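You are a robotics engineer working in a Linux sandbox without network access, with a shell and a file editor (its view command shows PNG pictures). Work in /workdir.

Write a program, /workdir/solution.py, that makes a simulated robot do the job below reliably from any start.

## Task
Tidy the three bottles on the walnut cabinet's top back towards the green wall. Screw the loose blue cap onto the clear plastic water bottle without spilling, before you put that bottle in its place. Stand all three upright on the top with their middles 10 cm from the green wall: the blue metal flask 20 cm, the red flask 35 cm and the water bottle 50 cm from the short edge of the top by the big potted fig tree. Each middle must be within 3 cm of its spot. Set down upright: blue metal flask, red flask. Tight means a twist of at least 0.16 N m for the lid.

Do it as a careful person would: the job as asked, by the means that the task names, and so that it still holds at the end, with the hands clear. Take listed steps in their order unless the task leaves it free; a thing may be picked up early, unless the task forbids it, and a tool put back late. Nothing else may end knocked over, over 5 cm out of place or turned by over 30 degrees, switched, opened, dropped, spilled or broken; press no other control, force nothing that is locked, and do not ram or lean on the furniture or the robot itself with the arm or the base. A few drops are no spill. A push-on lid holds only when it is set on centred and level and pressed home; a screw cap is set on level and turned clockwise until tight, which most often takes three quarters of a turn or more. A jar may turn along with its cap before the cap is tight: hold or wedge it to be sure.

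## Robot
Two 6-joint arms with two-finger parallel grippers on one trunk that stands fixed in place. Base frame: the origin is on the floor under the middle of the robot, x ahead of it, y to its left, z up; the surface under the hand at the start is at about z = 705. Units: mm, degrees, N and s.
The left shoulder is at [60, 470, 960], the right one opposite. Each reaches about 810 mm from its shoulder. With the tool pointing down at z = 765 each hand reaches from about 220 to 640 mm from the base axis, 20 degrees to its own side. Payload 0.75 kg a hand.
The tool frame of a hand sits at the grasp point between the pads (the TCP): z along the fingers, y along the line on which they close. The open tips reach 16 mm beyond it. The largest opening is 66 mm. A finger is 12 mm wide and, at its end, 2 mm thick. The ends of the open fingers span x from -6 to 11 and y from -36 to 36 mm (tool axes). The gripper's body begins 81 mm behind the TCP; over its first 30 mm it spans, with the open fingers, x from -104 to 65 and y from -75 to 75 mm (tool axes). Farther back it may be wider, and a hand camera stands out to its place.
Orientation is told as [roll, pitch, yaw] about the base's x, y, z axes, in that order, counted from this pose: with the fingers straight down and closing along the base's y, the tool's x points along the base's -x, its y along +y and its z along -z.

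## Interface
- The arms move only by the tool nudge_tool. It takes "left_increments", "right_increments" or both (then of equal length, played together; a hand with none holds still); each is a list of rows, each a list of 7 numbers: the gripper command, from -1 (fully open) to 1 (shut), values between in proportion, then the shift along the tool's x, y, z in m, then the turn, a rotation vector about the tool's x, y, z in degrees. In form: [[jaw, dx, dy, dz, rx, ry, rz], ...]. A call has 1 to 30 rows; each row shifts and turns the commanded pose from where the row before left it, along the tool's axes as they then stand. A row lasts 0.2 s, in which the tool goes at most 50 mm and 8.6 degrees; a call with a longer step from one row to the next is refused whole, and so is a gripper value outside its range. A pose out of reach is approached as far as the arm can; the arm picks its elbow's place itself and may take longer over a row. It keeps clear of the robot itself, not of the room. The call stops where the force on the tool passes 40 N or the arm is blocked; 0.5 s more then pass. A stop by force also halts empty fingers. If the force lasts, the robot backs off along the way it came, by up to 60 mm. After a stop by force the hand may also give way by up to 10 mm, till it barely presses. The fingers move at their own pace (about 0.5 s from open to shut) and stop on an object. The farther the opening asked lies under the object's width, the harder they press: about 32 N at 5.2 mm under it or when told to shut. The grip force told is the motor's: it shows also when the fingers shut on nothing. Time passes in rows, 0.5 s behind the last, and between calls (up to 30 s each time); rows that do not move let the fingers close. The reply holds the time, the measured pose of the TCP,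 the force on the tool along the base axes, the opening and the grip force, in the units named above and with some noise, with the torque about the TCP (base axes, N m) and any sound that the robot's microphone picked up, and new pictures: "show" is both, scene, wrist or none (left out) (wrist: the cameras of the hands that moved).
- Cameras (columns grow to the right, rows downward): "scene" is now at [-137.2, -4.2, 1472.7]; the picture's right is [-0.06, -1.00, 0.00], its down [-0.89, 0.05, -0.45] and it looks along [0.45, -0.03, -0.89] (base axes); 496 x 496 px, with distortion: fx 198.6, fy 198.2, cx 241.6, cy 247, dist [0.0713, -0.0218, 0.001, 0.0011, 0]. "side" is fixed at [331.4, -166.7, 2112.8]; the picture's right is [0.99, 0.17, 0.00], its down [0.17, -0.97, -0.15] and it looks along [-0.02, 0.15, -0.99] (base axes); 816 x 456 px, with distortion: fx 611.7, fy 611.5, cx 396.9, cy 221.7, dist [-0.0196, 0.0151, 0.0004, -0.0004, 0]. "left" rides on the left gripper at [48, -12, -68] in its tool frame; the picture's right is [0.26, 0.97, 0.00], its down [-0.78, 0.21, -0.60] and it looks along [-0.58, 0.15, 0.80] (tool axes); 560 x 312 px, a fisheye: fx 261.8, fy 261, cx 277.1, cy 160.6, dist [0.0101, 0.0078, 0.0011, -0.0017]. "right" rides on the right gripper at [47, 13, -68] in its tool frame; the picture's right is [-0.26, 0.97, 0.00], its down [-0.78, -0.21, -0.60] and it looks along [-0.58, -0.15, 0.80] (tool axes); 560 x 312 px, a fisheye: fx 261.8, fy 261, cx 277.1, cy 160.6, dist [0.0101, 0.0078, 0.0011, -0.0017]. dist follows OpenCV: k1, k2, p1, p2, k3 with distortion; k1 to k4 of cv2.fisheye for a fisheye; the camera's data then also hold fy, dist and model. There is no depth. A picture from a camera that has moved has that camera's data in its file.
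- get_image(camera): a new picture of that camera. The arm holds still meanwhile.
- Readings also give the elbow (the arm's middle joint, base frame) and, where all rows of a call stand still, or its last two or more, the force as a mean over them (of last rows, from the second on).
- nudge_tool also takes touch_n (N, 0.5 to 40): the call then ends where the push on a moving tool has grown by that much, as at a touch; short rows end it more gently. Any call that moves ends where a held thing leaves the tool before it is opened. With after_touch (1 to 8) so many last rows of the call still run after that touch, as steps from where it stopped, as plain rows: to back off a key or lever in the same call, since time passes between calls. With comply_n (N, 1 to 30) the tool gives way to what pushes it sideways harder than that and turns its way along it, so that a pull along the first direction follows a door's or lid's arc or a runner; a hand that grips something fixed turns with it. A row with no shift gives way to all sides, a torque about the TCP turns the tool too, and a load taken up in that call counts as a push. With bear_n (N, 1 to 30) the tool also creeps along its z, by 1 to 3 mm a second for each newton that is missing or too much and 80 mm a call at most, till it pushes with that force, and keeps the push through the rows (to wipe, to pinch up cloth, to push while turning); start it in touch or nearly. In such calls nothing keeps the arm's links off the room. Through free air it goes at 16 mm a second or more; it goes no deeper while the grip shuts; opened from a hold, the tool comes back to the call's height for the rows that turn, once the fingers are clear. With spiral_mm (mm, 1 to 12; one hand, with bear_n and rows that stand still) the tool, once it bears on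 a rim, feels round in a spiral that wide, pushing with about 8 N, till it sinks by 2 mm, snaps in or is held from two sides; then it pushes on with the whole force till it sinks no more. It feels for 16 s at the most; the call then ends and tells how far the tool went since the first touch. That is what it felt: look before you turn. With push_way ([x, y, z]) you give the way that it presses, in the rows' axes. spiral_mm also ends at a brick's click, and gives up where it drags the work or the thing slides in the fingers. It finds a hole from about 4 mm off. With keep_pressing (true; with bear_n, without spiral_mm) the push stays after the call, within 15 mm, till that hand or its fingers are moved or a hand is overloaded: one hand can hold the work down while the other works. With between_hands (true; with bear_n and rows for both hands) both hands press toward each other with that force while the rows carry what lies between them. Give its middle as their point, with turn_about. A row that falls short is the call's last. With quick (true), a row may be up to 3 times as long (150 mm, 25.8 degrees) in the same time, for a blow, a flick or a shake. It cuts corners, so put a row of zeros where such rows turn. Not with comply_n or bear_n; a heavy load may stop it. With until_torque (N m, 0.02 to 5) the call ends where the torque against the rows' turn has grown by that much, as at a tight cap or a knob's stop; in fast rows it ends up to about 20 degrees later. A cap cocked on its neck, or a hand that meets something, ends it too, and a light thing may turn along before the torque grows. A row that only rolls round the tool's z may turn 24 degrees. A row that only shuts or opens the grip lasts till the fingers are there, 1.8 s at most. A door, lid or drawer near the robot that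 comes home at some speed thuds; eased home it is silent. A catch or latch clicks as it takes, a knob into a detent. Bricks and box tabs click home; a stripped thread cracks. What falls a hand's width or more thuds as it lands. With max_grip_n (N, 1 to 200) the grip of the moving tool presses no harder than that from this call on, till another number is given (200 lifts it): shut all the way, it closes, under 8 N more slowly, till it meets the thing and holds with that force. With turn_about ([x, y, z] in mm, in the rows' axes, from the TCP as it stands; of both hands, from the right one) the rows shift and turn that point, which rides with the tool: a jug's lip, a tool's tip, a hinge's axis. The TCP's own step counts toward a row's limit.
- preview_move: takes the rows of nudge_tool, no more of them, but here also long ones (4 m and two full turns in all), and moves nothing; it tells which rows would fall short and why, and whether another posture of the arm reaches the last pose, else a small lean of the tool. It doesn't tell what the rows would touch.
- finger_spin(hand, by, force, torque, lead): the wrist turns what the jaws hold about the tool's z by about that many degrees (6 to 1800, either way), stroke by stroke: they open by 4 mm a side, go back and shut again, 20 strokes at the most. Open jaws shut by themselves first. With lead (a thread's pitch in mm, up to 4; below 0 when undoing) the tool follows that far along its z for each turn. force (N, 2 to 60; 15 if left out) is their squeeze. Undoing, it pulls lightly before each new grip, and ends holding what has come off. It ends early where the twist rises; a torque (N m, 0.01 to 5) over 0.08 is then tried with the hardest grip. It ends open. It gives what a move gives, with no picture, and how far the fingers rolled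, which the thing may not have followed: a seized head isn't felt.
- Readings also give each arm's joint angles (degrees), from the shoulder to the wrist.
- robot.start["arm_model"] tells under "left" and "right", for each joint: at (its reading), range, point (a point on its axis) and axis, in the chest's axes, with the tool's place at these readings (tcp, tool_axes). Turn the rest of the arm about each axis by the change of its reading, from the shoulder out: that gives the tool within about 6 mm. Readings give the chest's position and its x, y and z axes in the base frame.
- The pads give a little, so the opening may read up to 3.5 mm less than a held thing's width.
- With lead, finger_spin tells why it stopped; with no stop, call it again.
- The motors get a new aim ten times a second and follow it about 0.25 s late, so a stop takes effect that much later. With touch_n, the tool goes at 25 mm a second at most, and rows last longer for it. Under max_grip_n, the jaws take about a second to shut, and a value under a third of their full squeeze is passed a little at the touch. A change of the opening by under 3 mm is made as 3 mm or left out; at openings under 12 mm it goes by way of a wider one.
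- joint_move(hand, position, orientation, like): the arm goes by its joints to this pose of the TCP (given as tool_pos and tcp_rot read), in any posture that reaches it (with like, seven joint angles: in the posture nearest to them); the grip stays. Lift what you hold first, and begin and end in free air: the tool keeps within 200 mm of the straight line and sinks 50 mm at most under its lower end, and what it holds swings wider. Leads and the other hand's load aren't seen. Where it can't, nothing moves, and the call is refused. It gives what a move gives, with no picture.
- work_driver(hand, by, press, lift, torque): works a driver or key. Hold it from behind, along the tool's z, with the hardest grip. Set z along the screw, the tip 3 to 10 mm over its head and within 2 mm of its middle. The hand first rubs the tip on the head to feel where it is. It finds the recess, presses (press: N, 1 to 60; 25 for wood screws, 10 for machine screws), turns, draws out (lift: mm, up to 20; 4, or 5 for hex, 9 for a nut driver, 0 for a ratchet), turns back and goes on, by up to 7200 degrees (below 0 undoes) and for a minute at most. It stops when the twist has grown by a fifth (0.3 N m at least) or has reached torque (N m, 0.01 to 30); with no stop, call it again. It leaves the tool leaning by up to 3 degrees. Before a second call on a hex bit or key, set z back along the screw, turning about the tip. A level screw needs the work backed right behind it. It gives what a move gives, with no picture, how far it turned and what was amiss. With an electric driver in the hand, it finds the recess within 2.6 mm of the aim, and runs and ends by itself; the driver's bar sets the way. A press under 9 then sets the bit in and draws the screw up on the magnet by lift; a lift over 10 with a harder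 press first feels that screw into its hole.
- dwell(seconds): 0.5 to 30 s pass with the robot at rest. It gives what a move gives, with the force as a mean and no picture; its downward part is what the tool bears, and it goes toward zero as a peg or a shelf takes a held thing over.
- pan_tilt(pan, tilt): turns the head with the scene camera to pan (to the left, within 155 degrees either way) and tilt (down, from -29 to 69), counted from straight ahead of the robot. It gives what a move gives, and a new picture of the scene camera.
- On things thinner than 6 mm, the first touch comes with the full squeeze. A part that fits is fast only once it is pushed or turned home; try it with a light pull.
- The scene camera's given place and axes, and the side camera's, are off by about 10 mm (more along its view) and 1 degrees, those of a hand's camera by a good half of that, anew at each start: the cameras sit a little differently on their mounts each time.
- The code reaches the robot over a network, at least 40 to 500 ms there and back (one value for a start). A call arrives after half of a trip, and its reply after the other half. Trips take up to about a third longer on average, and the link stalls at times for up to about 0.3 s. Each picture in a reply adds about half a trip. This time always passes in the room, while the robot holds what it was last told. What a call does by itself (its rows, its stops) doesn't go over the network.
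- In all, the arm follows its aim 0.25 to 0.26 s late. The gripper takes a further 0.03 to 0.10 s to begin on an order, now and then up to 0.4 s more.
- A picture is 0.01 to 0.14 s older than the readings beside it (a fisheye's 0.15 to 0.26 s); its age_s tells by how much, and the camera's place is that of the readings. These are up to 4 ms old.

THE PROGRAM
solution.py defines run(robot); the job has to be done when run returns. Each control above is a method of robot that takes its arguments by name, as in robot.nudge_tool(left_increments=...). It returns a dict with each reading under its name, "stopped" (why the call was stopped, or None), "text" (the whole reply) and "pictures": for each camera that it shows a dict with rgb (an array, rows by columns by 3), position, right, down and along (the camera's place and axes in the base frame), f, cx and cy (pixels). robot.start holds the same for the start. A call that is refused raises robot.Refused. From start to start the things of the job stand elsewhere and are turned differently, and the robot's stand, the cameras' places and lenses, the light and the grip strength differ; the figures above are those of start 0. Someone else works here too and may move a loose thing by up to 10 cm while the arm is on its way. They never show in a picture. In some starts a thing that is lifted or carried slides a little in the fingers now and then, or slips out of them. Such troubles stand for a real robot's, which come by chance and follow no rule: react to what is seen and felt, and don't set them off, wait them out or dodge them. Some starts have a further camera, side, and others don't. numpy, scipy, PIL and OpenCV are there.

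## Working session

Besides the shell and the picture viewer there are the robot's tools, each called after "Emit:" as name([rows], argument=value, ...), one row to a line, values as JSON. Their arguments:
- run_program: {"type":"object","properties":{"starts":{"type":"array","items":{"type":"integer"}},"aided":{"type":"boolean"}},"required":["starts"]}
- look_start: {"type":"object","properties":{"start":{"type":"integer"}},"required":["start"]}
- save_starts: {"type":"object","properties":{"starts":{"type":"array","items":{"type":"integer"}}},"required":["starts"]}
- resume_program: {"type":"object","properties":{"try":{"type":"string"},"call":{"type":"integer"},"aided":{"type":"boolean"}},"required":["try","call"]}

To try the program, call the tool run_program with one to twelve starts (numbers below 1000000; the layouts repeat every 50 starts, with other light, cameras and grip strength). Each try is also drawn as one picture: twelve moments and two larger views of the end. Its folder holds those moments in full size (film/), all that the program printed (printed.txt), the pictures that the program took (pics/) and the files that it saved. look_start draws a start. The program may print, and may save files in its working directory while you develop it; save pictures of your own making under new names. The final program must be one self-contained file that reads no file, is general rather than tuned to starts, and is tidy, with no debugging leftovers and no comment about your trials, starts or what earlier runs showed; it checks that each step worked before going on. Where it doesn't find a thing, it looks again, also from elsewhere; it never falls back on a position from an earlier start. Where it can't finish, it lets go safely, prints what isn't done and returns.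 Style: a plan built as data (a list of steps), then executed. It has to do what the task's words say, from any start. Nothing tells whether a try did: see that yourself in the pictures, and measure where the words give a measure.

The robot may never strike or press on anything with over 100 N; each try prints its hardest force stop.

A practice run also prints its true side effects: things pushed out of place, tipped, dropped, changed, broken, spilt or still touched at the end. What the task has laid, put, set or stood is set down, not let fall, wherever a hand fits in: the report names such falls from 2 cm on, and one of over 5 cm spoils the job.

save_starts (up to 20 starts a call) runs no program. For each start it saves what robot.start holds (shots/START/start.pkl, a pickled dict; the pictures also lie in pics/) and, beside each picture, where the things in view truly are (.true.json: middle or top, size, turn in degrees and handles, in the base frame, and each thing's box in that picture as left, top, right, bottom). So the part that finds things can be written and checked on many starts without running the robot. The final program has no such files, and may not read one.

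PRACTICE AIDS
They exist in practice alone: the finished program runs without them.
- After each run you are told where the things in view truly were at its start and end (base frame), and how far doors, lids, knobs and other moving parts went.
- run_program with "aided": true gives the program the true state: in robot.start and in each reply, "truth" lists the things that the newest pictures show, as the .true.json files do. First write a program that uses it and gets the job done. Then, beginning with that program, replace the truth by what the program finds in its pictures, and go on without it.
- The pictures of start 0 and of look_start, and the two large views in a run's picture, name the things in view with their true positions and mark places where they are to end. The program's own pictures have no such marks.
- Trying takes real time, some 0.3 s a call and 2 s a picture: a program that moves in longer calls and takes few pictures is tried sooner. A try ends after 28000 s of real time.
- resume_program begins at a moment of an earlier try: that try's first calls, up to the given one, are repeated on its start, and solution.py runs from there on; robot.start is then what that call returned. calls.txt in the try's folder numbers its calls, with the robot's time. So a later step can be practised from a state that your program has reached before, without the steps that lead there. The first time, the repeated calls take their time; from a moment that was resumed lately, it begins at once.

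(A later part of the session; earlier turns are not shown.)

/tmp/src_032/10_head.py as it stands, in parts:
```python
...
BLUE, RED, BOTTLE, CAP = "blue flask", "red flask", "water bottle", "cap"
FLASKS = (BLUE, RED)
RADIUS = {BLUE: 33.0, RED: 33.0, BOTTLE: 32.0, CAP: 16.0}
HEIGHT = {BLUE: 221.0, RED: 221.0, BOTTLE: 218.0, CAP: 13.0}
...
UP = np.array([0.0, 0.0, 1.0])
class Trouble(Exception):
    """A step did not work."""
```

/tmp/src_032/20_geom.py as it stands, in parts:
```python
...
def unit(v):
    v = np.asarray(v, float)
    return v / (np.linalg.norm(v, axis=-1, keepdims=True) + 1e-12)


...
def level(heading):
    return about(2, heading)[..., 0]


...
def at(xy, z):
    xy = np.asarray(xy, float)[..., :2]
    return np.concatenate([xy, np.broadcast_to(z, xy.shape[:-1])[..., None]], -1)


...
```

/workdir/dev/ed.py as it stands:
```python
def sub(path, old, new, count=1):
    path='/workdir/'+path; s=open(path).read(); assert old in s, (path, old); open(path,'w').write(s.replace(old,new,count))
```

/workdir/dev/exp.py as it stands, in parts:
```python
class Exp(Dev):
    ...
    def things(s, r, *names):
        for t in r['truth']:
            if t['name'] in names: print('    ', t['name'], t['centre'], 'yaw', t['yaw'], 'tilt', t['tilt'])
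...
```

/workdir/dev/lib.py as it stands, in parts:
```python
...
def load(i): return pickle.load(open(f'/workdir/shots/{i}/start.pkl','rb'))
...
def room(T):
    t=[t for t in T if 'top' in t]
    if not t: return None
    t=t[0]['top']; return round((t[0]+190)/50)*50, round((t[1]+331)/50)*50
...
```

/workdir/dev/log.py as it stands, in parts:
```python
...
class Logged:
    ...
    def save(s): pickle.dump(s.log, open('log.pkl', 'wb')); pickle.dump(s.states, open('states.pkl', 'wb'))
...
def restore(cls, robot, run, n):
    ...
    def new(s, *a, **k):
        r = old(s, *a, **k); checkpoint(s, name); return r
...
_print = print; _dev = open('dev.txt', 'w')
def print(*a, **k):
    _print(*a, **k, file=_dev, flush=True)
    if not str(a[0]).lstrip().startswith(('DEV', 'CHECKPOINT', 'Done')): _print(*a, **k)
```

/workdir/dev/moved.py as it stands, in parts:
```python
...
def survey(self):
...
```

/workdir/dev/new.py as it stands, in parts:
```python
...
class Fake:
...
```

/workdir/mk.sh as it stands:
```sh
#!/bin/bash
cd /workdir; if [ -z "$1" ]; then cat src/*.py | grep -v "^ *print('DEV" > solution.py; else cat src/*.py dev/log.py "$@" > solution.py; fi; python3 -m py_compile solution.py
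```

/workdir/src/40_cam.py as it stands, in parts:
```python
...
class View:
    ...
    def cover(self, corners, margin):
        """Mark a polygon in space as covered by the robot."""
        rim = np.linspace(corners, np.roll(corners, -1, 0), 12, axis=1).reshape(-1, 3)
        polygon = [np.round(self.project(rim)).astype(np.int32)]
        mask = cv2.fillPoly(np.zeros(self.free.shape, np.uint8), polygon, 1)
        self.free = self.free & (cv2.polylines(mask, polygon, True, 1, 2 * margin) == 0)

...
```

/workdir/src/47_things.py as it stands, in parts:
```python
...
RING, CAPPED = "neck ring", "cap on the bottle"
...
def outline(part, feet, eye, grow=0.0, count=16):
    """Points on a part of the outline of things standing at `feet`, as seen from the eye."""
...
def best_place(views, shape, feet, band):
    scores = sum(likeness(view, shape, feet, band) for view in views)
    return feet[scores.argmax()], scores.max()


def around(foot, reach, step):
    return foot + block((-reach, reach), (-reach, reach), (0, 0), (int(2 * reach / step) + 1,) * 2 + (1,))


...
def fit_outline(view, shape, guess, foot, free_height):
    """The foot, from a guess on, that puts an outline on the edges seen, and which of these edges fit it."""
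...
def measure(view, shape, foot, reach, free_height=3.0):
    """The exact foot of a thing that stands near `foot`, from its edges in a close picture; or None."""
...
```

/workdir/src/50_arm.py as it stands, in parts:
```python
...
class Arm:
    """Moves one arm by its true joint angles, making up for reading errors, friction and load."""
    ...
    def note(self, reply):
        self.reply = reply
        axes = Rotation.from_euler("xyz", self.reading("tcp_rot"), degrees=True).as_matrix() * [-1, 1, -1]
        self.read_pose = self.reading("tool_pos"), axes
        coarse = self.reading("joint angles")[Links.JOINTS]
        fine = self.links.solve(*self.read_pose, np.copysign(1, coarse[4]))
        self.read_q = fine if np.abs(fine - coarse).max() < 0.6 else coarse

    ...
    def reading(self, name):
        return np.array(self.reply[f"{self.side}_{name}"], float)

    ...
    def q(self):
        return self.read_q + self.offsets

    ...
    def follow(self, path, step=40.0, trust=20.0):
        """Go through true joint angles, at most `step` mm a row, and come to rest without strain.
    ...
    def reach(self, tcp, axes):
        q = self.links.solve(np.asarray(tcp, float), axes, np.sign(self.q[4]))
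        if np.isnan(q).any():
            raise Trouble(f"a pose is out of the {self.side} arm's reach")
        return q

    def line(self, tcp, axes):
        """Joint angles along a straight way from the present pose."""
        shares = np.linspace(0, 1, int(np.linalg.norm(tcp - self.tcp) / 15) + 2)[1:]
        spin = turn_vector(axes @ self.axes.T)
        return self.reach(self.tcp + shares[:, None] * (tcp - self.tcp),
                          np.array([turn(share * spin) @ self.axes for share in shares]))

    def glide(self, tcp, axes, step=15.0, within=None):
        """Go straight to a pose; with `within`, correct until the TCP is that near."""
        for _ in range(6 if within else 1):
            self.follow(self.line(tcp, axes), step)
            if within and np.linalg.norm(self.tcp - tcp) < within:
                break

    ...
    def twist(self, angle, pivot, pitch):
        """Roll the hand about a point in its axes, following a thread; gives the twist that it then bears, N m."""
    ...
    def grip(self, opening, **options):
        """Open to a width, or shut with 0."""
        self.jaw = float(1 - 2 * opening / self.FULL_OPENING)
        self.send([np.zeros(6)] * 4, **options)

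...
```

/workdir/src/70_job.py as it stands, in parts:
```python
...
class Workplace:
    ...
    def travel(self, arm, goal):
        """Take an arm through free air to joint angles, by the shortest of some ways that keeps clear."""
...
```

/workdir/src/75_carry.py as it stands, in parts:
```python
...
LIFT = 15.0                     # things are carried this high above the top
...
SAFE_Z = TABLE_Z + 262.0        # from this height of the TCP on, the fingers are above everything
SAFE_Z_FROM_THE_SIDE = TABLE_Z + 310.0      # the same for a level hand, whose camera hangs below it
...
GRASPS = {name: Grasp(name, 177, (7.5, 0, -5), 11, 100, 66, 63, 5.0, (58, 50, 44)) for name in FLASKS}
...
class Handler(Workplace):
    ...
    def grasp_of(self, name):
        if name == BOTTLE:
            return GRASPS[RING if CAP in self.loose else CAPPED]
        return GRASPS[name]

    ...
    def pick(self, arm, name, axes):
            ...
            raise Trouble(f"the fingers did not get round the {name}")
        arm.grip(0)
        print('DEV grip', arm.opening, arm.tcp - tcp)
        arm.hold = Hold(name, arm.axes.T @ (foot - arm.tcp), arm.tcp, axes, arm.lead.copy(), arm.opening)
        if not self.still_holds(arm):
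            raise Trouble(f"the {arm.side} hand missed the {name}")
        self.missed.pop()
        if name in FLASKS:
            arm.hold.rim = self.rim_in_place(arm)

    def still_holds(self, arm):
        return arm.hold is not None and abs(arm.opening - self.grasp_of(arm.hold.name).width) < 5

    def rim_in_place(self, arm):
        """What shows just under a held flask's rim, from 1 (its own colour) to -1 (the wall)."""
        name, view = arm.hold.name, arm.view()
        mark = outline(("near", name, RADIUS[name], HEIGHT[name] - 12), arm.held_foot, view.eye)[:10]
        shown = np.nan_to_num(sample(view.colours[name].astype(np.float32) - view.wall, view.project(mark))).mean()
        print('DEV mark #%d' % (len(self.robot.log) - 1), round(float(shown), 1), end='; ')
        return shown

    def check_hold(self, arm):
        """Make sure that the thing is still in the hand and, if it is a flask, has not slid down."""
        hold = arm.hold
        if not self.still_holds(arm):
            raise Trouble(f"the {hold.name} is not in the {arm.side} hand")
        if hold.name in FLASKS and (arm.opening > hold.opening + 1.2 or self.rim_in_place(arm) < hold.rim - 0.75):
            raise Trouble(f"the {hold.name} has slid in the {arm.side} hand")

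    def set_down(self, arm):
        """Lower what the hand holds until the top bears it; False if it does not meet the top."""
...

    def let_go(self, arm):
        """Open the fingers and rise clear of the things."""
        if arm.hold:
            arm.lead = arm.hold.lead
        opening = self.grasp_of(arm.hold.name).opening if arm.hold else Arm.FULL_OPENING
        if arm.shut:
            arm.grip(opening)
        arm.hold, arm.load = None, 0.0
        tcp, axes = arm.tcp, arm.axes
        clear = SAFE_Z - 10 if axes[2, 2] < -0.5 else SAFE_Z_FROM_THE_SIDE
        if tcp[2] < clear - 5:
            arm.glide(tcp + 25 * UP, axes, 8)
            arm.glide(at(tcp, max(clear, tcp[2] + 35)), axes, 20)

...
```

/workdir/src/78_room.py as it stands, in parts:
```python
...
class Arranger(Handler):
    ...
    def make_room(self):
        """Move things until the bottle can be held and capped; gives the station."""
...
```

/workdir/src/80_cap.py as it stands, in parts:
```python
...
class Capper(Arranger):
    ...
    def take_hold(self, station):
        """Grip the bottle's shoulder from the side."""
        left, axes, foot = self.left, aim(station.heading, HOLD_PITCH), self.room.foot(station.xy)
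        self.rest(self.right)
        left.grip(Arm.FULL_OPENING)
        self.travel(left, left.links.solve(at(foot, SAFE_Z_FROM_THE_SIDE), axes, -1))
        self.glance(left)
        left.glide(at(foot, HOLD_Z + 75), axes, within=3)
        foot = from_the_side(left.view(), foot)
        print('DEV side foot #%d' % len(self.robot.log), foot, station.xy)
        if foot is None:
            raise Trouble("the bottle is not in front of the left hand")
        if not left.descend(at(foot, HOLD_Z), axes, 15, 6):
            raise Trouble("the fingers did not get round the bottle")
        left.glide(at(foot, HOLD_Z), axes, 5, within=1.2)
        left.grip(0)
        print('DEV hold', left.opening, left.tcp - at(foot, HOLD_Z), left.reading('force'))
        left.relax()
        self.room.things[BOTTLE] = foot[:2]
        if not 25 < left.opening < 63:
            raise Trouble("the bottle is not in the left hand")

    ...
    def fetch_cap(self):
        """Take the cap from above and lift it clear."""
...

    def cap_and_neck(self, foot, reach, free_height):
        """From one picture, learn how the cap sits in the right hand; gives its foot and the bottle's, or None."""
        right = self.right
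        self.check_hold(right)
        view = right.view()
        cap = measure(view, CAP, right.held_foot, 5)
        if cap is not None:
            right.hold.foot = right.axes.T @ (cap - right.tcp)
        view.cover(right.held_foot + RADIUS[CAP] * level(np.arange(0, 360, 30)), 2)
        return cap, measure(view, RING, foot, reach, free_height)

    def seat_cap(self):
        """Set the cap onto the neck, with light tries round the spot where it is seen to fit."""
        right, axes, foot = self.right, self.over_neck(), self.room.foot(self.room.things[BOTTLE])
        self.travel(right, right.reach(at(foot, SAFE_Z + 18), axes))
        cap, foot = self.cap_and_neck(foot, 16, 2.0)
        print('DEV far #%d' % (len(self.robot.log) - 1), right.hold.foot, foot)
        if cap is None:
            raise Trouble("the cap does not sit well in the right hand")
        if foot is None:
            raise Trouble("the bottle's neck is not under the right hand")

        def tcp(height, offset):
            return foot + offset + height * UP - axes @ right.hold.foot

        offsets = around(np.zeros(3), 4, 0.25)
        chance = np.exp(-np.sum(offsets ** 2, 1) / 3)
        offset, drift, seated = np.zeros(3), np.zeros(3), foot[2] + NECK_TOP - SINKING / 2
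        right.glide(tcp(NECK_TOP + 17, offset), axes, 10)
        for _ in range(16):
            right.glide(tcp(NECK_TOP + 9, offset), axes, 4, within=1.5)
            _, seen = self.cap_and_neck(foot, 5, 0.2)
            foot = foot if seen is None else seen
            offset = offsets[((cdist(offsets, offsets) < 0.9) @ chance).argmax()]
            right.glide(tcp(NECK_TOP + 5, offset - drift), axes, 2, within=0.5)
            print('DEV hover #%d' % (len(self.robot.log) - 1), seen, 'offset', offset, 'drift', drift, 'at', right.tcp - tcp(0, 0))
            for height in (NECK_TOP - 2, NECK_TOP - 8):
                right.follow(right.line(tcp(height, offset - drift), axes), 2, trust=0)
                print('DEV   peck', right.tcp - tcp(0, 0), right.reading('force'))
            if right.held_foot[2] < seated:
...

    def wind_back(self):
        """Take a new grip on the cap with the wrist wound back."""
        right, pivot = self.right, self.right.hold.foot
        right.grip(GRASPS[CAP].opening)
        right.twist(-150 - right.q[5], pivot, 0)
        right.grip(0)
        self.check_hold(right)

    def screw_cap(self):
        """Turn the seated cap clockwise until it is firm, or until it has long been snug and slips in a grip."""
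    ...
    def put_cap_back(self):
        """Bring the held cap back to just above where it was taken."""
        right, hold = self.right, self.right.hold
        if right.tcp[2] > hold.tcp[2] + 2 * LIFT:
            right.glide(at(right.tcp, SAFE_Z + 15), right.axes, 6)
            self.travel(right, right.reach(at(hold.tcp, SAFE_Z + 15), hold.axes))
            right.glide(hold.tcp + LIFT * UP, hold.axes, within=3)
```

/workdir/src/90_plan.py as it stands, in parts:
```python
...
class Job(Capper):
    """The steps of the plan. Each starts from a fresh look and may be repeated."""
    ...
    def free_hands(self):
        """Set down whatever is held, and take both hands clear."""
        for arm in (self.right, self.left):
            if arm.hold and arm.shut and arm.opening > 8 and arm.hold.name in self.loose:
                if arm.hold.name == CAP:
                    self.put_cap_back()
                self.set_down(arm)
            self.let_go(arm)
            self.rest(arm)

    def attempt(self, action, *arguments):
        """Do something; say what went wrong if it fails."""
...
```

View /tmp/m.png

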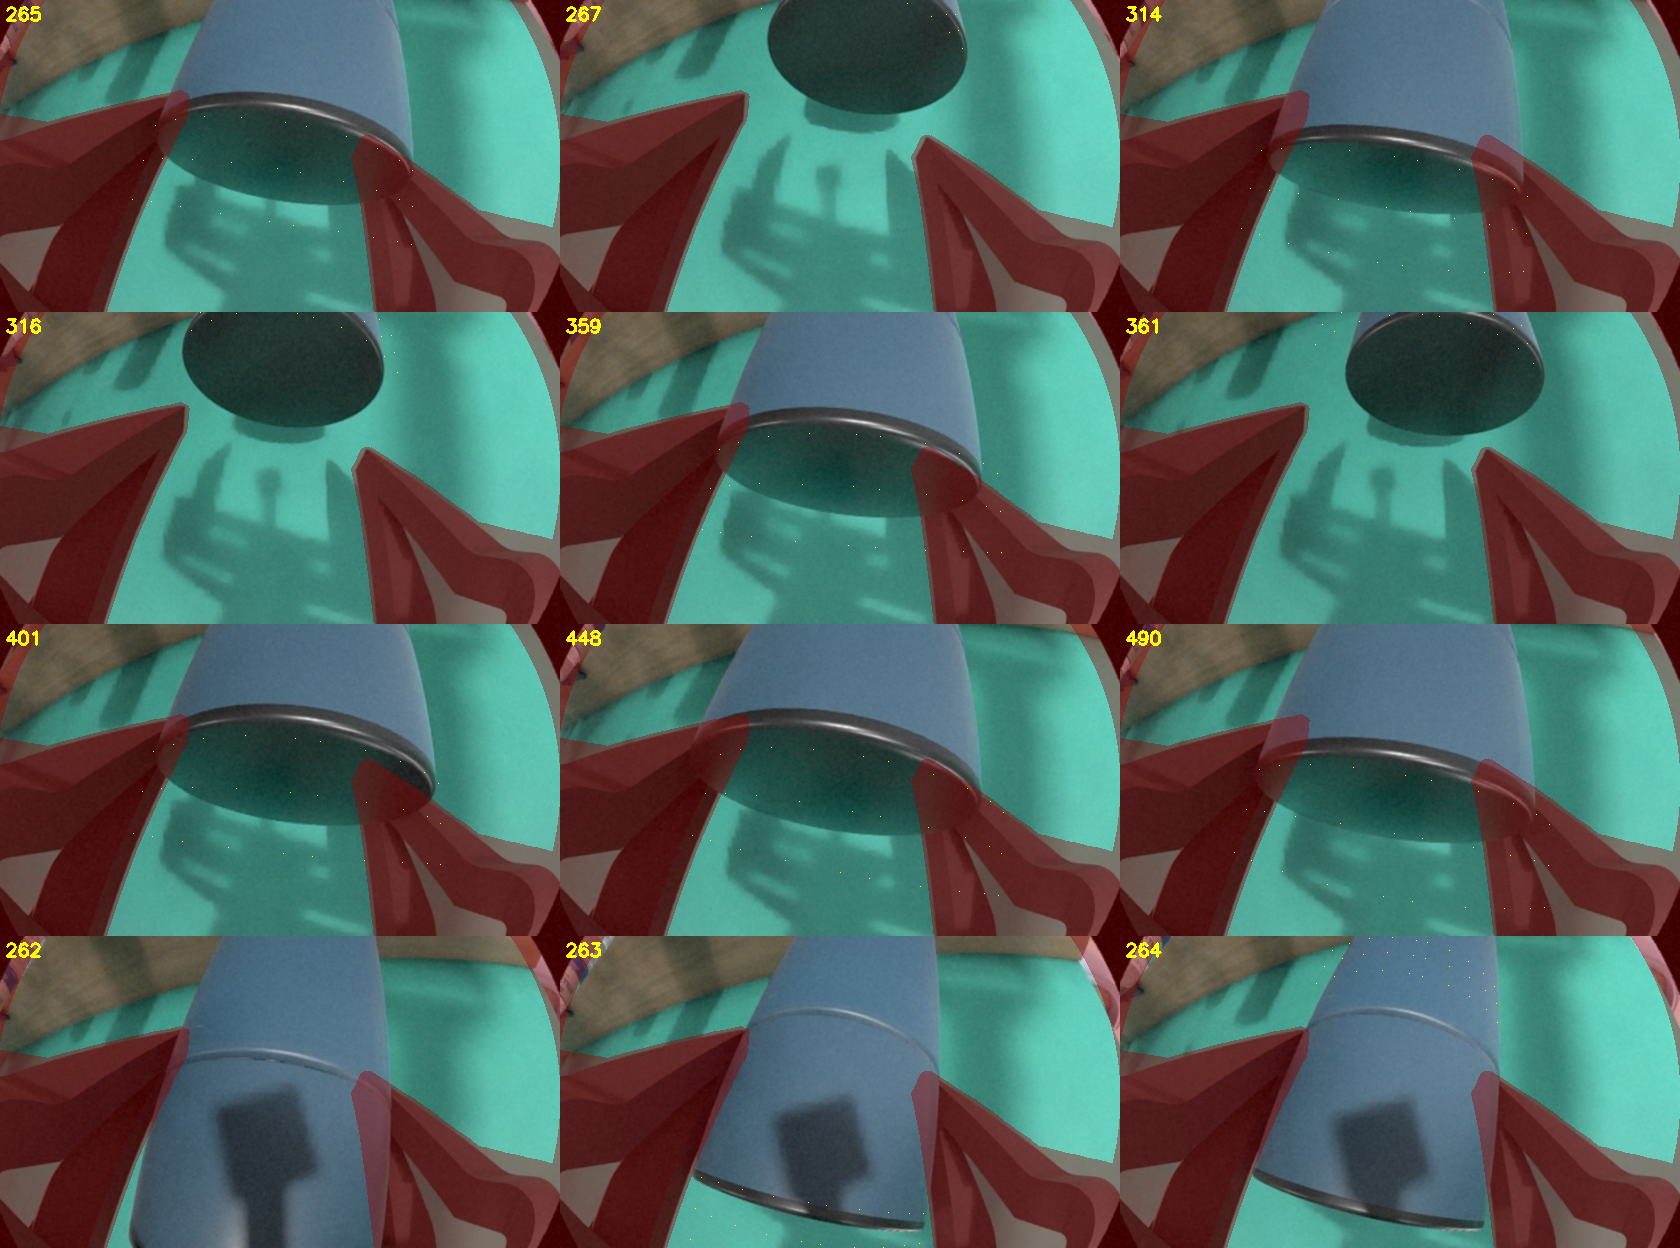

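```bash
cd /workdir && cp -r src /tmp/src_before && python3 - <<'E'
exec(open('dev/ed.py').read())
p='src/75_carry.py'
sub(p,'''            arm.hold.rim = self.rim_in_place(arm)
''','''            arm.hold.rim = self.flask_shows(arm, arm.held_foot, -12)
''')
sub(p,'''    def rim_in_place(self, arm):
        """What shows just under a held flask's rim, from 1 (its own colour) to -1 (the wall)."""
        name, view = arm.hold.name, arm.view()
        mark = outline(("near", name, RADIUS[name], HEIGHT[name] - 12), arm.held_foot, view.eye)[:10]
''','''    def flask_shows(self, arm, foot, above):
        """What shows at a height above the rim of the hand's flask, from 1 (its own colour) to -1 (the wall)."""
        name, view = arm.hold.name, arm.view()
        mark = outline(("near", name, RADIUS[name], HEIGHT[name] + above), foot, view.eye)[:10]
''')
sub(p,'''        if hold.name in FLASKS and (arm.opening > hold.opening + 1.2 or self.rim_in_place(arm) < hold.rim - 0.75):
            raise Trouble(f"the {hold.name} has slid in the {arm.side} hand")
''','''        if hold.name in FLASKS:
            if arm.opening > hold.opening + 1.2 or self.flask_shows(arm, arm.held_foot, -12) < hold.rim - 0.75:
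                raise Trouble(f"the {hold.name} has slid in the {arm.side} hand")
''')
sub(p,'''    def let_go(self, arm):
        """Open the fingers and rise clear of the things."""
        if arm.hold:
            arm.lead = arm.hold.lead
        opening = self.grasp_of(arm.hold.name).opening if arm.hold else Arm.FULL_OPENING
        if arm.shut:
            arm.grip(opening)
        arm.hold, arm.load = None, 0.0
        tcp, axes = arm.tcp, arm.axes
        clear = SAFE_Z - 10 if axes[2, 2] < -0.5 else SAFE_Z_FROM_THE_SIDE
        if tcp[2] < clear - 5:
''','''    def slip_off(self, arm):
        """Draw the open fingers off a flask where their gap is wider, watching that it stays behind."""
        axes, foot = arm.axes, self.room.foot(arm.held_foot)
        start = arm.tcp + GRASPS[arm.hold.name].overshoot * unit(axes[:, 2] * [1, 1, 0])
        for _ in range(5):
            arm.glide(start + 6 * UP, axes, 5)
            for rise in (35, 72):
                arm.glide(start + rise * UP, axes, 8)
                if self.flask_shows(arm, foot, rise / 3) > 0.4:
                    print('DEV CLING')
                    arm.glide(start - 4 * UP, axes, 5)
                    break
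            else:
                return
        raise Trouble(f"the {arm.hold.name} clings to the {arm.side} fingers")

    def let_go(self, arm):
        """Open the fingers and rise clear of the things."""
        hold, arm.load = arm.hold, 0.0
        if hold:
            arm.lead = hold.lead
        if arm.shut:
            on_a_flask = self.still_holds(arm) and hold.name in FLASKS
            arm.grip(self.grasp_of(hold.name).opening if hold else Arm.FULL_OPENING)
            if on_a_flask:
                self.slip_off(arm)
        arm.hold, tcp, axes = None, arm.tcp, arm.axes
        clear = SAFE_Z - 10 if axes[2, 2] < -0.5 else SAFE_Z_FROM_THE_SIDE
        if tcp[2] < clear - 10:
''')
p='src/80_cap.py'
sub(p,'''    def cap_and_neck(self, foot, reach, free_height):
        """From one picture, learn how the cap sits in the right hand; gives its foot and the bottle's, or None."""
        right = self.right
        self.check_hold(right)
        view = right.view()
        cap = measure(view, CAP, right.held_foot, 5)
        if cap is not None:
            right.hold.foot = right.axes.T @ (cap - right.tcp)
        view.cover(right.held_foot + RADIUS[CAP] * level(np.arange(0, 360, 30)), 2)
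        return cap, measure(view, RING, foot, reach, free_height)
''','''    def measure_cap(self, view):
        """Learn how the cap sits in the right hand."""
        right = self.right
        guesses = right.held_foot, best_place([view], CAP, around(right.held_foot, 5, 1.0), 2.5)[0]
        cap, fitting = max((fit_outline(view, CAP, guess, right.held_foot, 1.0) for guess in guesses),
                           key=lambda found: found[1].sum())
        print('DEV cap', right.hold.foot, right.axes.T @ (cap - right.tcp), fitting.sum(), len(fitting), end='; ')
        if fitting.sum() < 40:
            raise Trouble("the cap does not sit well in the right hand")
        right.hold.foot = right.axes.T @ (cap - right.tcp)

    def measure_neck(self, view, foot, reach, free_height):
        """The foot of the bottle under the held cap, or None."""
        self.check_hold(self.right)
        view.cover(self.right.held_foot + RADIUS[CAP] * level(np.arange(0, 360, 30)), 2)
        return measure(view, RING, foot, reach, free_height)
''')
sub(p,'''        cap, foot = self.cap_and_neck(foot, 16, 2.0)
''','''        view = right.view()
        self.measure_cap(view)
        foot = self.measure_neck(view, foot, 16, 2.0)
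''')
sub(p,'''        if cap is None:
            raise Trouble("the cap does not sit well in the right hand")
        if foot is None:
''','''        if foot is None:
''')
s=open(p).read(); s=s.replace("_, seen = self.cap_and_neck(foot, 5, 0.2)","seen = self.measure_neck(right.view(), foot, 5, 0.2)"); open(p,'w').write(s)
sub(p,'''    def wind_back(self):
        """Take a new grip on the cap with the wrist wound back."""
        right, pivot = self.right, self.right.hold.foot
        right.grip(GRASPS[CAP].opening)
        right.twist(-150 - right.q[5], pivot, 0)
        right.grip(0)
''','''    def cap_comes_off(self):
        """Try the cap with a light pull; if it takes the bottle along, set them back."""
        left, right = self.arms
        left.note(right.reply)
        tcp, axes, before = right.tcp, right.axes, right.tcp[2] - left.tcp[2]
        right.follow(right.line(tcp + 14 * UP, axes), 3, trust=0)
        left.note(right.reply)
        print('DEV pull', right.tcp - tcp, right.tcp[2] - left.tcp[2] - before, right.reading('force'), left.reading('force'))
        if right.tcp[2] - left.tcp[2] > before + 7:
            return True
        right.follow(right.line(tcp, axes), 3, trust=0)
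        return False

    def wind_back(self):
        """Take a new grip on the cap with the wrist wound back."""
        right, pivot, cap = self.right, self.right.hold.foot, self.right.held_foot
        if self.cap_comes_off():
            raise Trouble("the cap has not caught the thread")
        right.grip(GRASPS[CAPPED].opening)
        right.twist(-150 - right.q[5], pivot, 0)
        right.glide(cap - right.axes @ pivot, right.axes, 4, within=1)
        right.grip(0)
''')
sub(p,'''        """Bring the held cap back to just above where it was taken."""
        right, hold = self.right, self.right.hold
        if right.tcp[2] > hold.tcp[2] + 2 * LIFT:
            right.glide(at(right.tcp, SAFE_Z + 15), right.axes, 6)
            self.travel(right, right.reach(at(hold.tcp, SAFE_Z + 15), hold.axes))
            right.glide(hold.tcp + LIFT * UP, hold.axes, within=3)
''','''        """Set the held cap down where it was taken, unless it is fast on the bottle."""
        right, hold = self.right, self.right.hold
        if right.tcp[2] > hold.tcp[2] + 2 * LIFT:
            if not self.cap_comes_off():
                return
            right.glide(at(right.tcp, SAFE_Z + 15), right.axes, 6)
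            self.travel(right, right.reach(at(hold.tcp, SAFE_Z + 15), hold.axes))
            right.glide(hold.tcp + LIFT * UP, hold.axes, within=3)
        self.set_down(right)
''')
sub('src/90_plan.py','''                    self.put_cap_back()
                self.set_down(arm)
''','''                    self.put_cap_back()
                else:
                    self.set_down(arm)
''')
E
cat > /tmp/cq2.py <<'E'
exec(open('/workdir/dev/new.py').read())
import re
np.set_printoptions(precision=1,suppress=True,linewidth=250)
def mk(d):
    v=object.__new__(View); v.__dict__.update(d); return v
def arr(s): return np.array(s.split(),float)
for r,hf,htcp,corner,out in pickle.load(open('/tmp/caps.pkl','rb')):
    n,d,tcp,axes=out[0]; v=mk(d); f=tcp+axes@hf
    R=[fit_outline(v,CAP,g,f,1.0) for g in (f,best_place([v],CAP,around(f,5,1.),2.5)[0])]
    g=max(R,key=lambda x:x[1].sum())[0]; new=axes.T@(g-tcp)
    run=r if r.startswith('/') else '/workdir/runs/'+r.split('/')[-1]
    T=open(run+('/dev.txt' if os.path.exists(run+'/dev.txt') else '/printed.txt')).read(); blk=T.split('DEV far')[1]
    foot=arr(re.match(r' #\d+ \[(.*?)\] \[(.*?)\]',blk)[2])
    S=pickle.load(open(run+'/states.pkl','rb')); L=pickle.load(open(run+'/log.pkl','rb'))
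    hov=[int(x) for x in re.findall(r'DEV hover #(\d+)',blk)]; ck=S[min(k for k in S if k>=hov[0])]
    a=Arm(Fake(L[0][2]),'right'); a.offsets=ck['arms'][1]['offsets']; H=[]
    for m in hov[:4]:
        a.note(L[m+2][2]); H.append((a.tcp+a.axes@new)[2]-foot[2])
    print(r[-11:],' '.join('%s %d'%(axes.T@(g-tcp),k.sum()) for g,k in R),'foot %.1f'%foot[2],np.array(H))
E
python3 /tmp/cq2.py
```

```text
029_start1 [ 1.2 -0.9 18.4] 62 [ 1.2 -0.9 18.4] 62 foot 703.9 [205.7]
029_start2 [ 0.2 -0.9 18.8] 63 [ 0.2 -0.9 18.8] 63 foot 705.2 [210.5 210.9 209.5 204.4]
029_start4 [-1.  -1.1 19.3] 56 [-1.  -1.1 19.2] 56 foot 705.2 [204.6]
029_start5 [-2.4 -0.8 18.7] 62 [-2.4 -0.8 18.7] 62 foot 704.4 [213.  206.9]
Traceback (most recent call last):
  File "/tmp/cq2.py", line 15, in <module>
    hov=[int(x) for x in re.findall(r'DEV hover #(\d+)',blk)]; ck=S[min(k for k in S if k>=hov[0])]
                                                                    ~~~^^^^^^^^^^^^^^^^^^^^^^^^^^^
  File "/tmp/cq2.py", line 15, in <genexpr>
    hov=[int(x) for x in re.findall(r'DEV hover #(\d+)',blk)]; ck=S[min(k for k in S if k>=hov[0])]
                                                                                           ~~~^^^
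IndexError: list index out of range
```

```bash
cd /workdir && sed -i "s/    hov=\[int(x) for x in re.findall(r'DEV hover #(\\\\d+)',blk)\]; ck=S\[min(k for k in S if k>=hov\[0\])\]/    hov=[int(x) for x in re.findall(r'DEV hover #(\\\\d+)',blk)]; ck=S[max(S)]/" /tmp/cq2.py && python3 /tmp/cq2.py
```

```text
029_start1 [ 1.2 -0.9 18.4] 62 [ 1.2 -0.9 18.4] 62 foot 703.9 [205.7]
029_start2 [ 0.2 -0.9 18.8] 63 [ 0.2 -0.9 18.8] 63 foot 705.2 [210.5 210.9 209.5 204.4]
029_start4 [-1.  -1.1 19.3] 56 [-1.  -1.1 19.2] 56 foot 705.2 [204.6]
029_start5 [-2.4 -0.8 18.7] 62 [-2.4 -0.8 18.7] 62 foot 704.4 [213.  206.9]
029_start6 [-0.6 -1.2 19.4] 57 [-0.6 -1.2 19.4] 57 foot 703.3 []
029_start7 [-0.3 -0.9 19.2] 63 [-0.3 -0.9 19.2] 63 foot 707.6 [203.2]
030_start10 [-0.2 -0.7 18.6] 59 [-0.2 -0.7 18.6] 59 foot 702.8 [204.5]
030_start11 [-0.7 -1.  19.3] 60 [-0.7 -1.  19.3] 60 foot 704.4 [204.8]
030_start12 [-2.3 -0.7 19. ] 68 [-2.3 -0.6 19. ] 67 foot 705.2 [210.]
030_start13 [-1.4 -1.4 20. ] 54 [-1.4 -1.4 20. ] 54 foot 705.5 [209.4]
030_start8 [ 0.4 -0.6 18.7] 65 [ 0.4 -0.6 18.7] 65 foot 705.4 [204.8]
030_start9 [-0.3 -0.8 19.5] 66 [-0.3 -0.8 19.5] 66 foot 705.8 [209.8 203.5]
032_start14 [-0.  -0.6 19. ] 65 [-0.  -0.6 19. ] 65 foot 702.3 [205.9]
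032_start17 [-0.6 -1.2 19.3] 55 [-0.6 -1.2 19.4] 55 foot 705.2 [211.3 204.8]
032_start18 [ 0.7 -0.7 18.6] 60 [ 0.7 -0.7 18.6] 60 foot 705.5 [205.6]
032_start19 [ 0.7 -0.8 18.3] 59 [ 0.7 -0.8 18.3] 59 foot 705.3 [205.8]
032_start20 [-0.8 -0.7 17.9] 60 [-2.9 -1.5 19.8] 32 foot 701.9 [207.7]
032_start21 [-0.2 -0.5 18.4] 63 [-0.2 -0.5 18.4] 63 foot 702.9 [205.7]
032_start22 [-0.6 -0.6 17.5] 62 [-3.3 -1.3 20.1] 34 foot 704.7 [212.9 212.8 212.6 206.3]
033_start15 [-1.3 -0.9 19. ] 56 [-1.3 -0.9 19. ] 56 foot 706.8 [206.4]
033_start23 [-0.6 -0.6 18.3] 64 [-0.6 -0.7 18.4] 64 foot 704.1 [204.6]
033_start25 [-0.9 -0.4 18.7] 66 [-0.9 -0.4 18.7] 66 foot 704.7 [205.4]
033_start26 [-0.5 -0.8 19.1] 59 [-0.5 -0.8 19.1] 59 foot 703.2 [206.4]
033_start27 [-0.9 -0.9 19.3] 64 [-0.9 -0.9 19.3] 64 foot 705.0 [204.3]
033_start28 [-0.1 -0.8 18.2] 62 [-0.1 -0.8 18.2] 62 foot 702.2 [205.3]
033_start29 [ 0.6 -0.6 17.9] 65 [ 0.6 -0.6 17.9] 63 foot 701.3 [207.4]
033_start30 [ 0.7 -0.7 18.6] 63 [ 0.7 -0.7 18.6] 63 foot 700.4 [206.9]
034_start31 [-0.9 -0.6 18.9] 64 [-0.9 -0.6 18.9] 65 foot 702.6 [205.9]
034_start32 [-0.1 -0.5 19. ] 63 [-0.1 -0.5 19. ] 63 foot 703.2 [206.6]
034_start33 [ 0.6 -0.6 18.7] 63 [ 0.6 -0.6 18.7] 63 foot 703.8 [211.  204.2]
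034_start34 [-0.4 -0.7 18.6] 58 [-0.4 -0.7 18.6] 58 foot 702.9 [205.6]
35_start119 [ 1.  -0.9 19.3] 58 [ 1.  -0.9 19.3] 58 foot 706.1 [204.]
35_start204 [-0.  -0.8 18.4] 58 [-0.  -0.8 18.4] 58 foot 705.5 [204.3]
035_start35 [ 0.8 -0.8 18.2] 60 [-1.3 -1.2 20.4] 33 foot 704.1 [211.7]
035_start36 [-1.2 -0.4 18.8] 66 [-1.2 -0.4 18.8] 66 foot 702.3 [206.4]
35_start360 [-1.2 -0.7 18.7] 65 [-1.2 -0.7 18.7] 65 foot 703.0 [204.]
035_start37 [-0.5 -0.6 18.6] 64 [-0.5 -0.7 18.6] 65 foot 704.2 [207.2]
035_start38 [-0.9 -0.8 18.6] 62 [-0.9 -0.8 18.6] 62 foot 701.6 [207.1]
035_start39 [-1.2 -0.9 18.8] 61 [-1.2 -0.9 18.8] 61 foot 705.2 [203.9]
35_start414 [-0.7 -0.5 17.9] 57 [-0.7 -0.5 17.9] 57 foot 702.4 [206.2]
35_start572 [ 0.4 -0.5 18.3] 65 [ 0.4 -0.5 18.3] 65 foot 704.1 [205.9]
```

```bash
cd /workdir && cat > dev/r4.py <<'E'
def run(robot):
    robot = Logged(robot); w = restore(Job, robot, '035_start35', 120); w.missed = []
    try:
        def first(job):
            for _ in range(3): job.right.twist(15, job.right.hold.foot, 4)
            job.wind_back()
        _print('first', w.attempt(first)); _print('freed', w.attempt(Job.free_hands))
        def second(job):
            job.survey(); job.take_hold(job.make_room()); job.fetch_cap(); job.seat_cap()
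            for _ in range(8): job.right.twist(15, job.right.hold.foot, 4)
            job.wind_back(); job.screw_cap(); job.free_hands()
        _print('second', w.attempt(second))
    finally: robot.save()
E
./mk.sh dev/r4.py
```

```text
(no output)
```

Emit:
resume_program(try="035_start35", call=120)

```text
start 35: the program ran to its end; ended at 326 s after 26 calls; force stops 0; side effects: none; picture: runs/039_start35/film.png
truly, at the start (base frame, mm): vacuum flask middle [414.0, 176.0, 806.0], turned -141.0 degrees; narrow walnut top top [460.0, 18.0, 705.0], turned -90.0 degrees; vacuum flask middle [371.0, 62.0, 806.0], turned -39.0 degrees; water bottle middle [332.0, -133.0, 811.0], turned 42.0 degrees; flask cap middle [371.0, 62.0, 906.0], turned -39.0 degrees; flask cap middle [414.0, 176.0, 906.0], turned -141.0 degrees; lid middle [319.0, -230.0, 711.0], turned -90.0 degrees
truly, at the end (base frame, mm): vacuum flask middle [414.0, 176.0, 806.0], turned -141.0 degrees; narrow walnut top top [460.0, 18.0, 705.0], turned -90.0 degrees; vacuum flask middle [371.0, 62.0, 806.0], turned -39.0 degrees; water bottle middle [332.0, -133.0, 811.0], turned 42.0 degrees; flask cap middle [371.0, 62.0, 906.0], turned -39.0 degrees; flask cap middle [414.0, 176.0, 906.0], turned -141.0 degrees; lid middle [350.0, -264.0, 711.0], turned -146.0 degrees; dark cloth middle [454.0, -553.0, 721.0], its own corners [[433.0, -533.0, 706.0], [383.0, -590.0, 721.0], [511.0, -660.0, 706.0], [513.0, -513.0, 706.0]], 37% lying open
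Trouble: the cap has not caught the thread.
first False
freed True
Trouble: the left arm was stopped: out of reach.
second False
```

```bash
cd /workdir; grep -v "DEV   down" runs/039_start35/dev.txt | cut -c1-240
```

```text
DEV twist q6 -136.2 lag 0.51 Mz 0.08 Fz 9.5 [ 336.3 -131.2  910.8]
DEV twist q6 -121.2 lag 0.49 Mz 0.08 Fz 6.6 [ 336.8 -131.1  910.9]
DEV twist q6 -106.0 lag 0.33 Mz 0.01 Fz 10.1 [ 337.5 -130.8  910.7]
DEV pull [-0.1 -0.1 12.8] 12.787630760542811 [5.2 6.1 1.1] [ 0.5 -0.6  0. ]
Trouble: the cap has not caught the thread.
DEV trouble at #124 3 ['attempt', 'first', 'wind_back']
DEV pull [ 0.1 -0.4 14.3] 14.303679480976712 [-0.6 -1.4 -2.3] [-0.5 -0.7 -0.3]
DEV   set 0.6 [0.4 0.5 1.3] [-1.2 -1.4 -1.9]
DEV   set -1.7 [ 0.  -0.  -0.1] [-0.9 -0.6  3.1]
DEV   set -4.1 [ 0.2  0.2 -0.1] [-2.7 -3.2  7.9]
DEV survey {'blue flask': ([417.0, 171.0], 1.56), 'red flask': ([372.0, 62.0], 1.33), 'water bottle': ([334.0, -132.0], 2.91), 'cap': ([351.0, -263.0], 1.91)}

CHECKPOINT 144 survey t 318.4
DEV station [ 330.7 -132.5] -66 [] -0.71
Trouble: the left arm was stopped: out of reach.
DEV trouble at #146 7 ['attempt', 'second', 'new', 'take_hold', 'travel', 'follow', 'send']
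```

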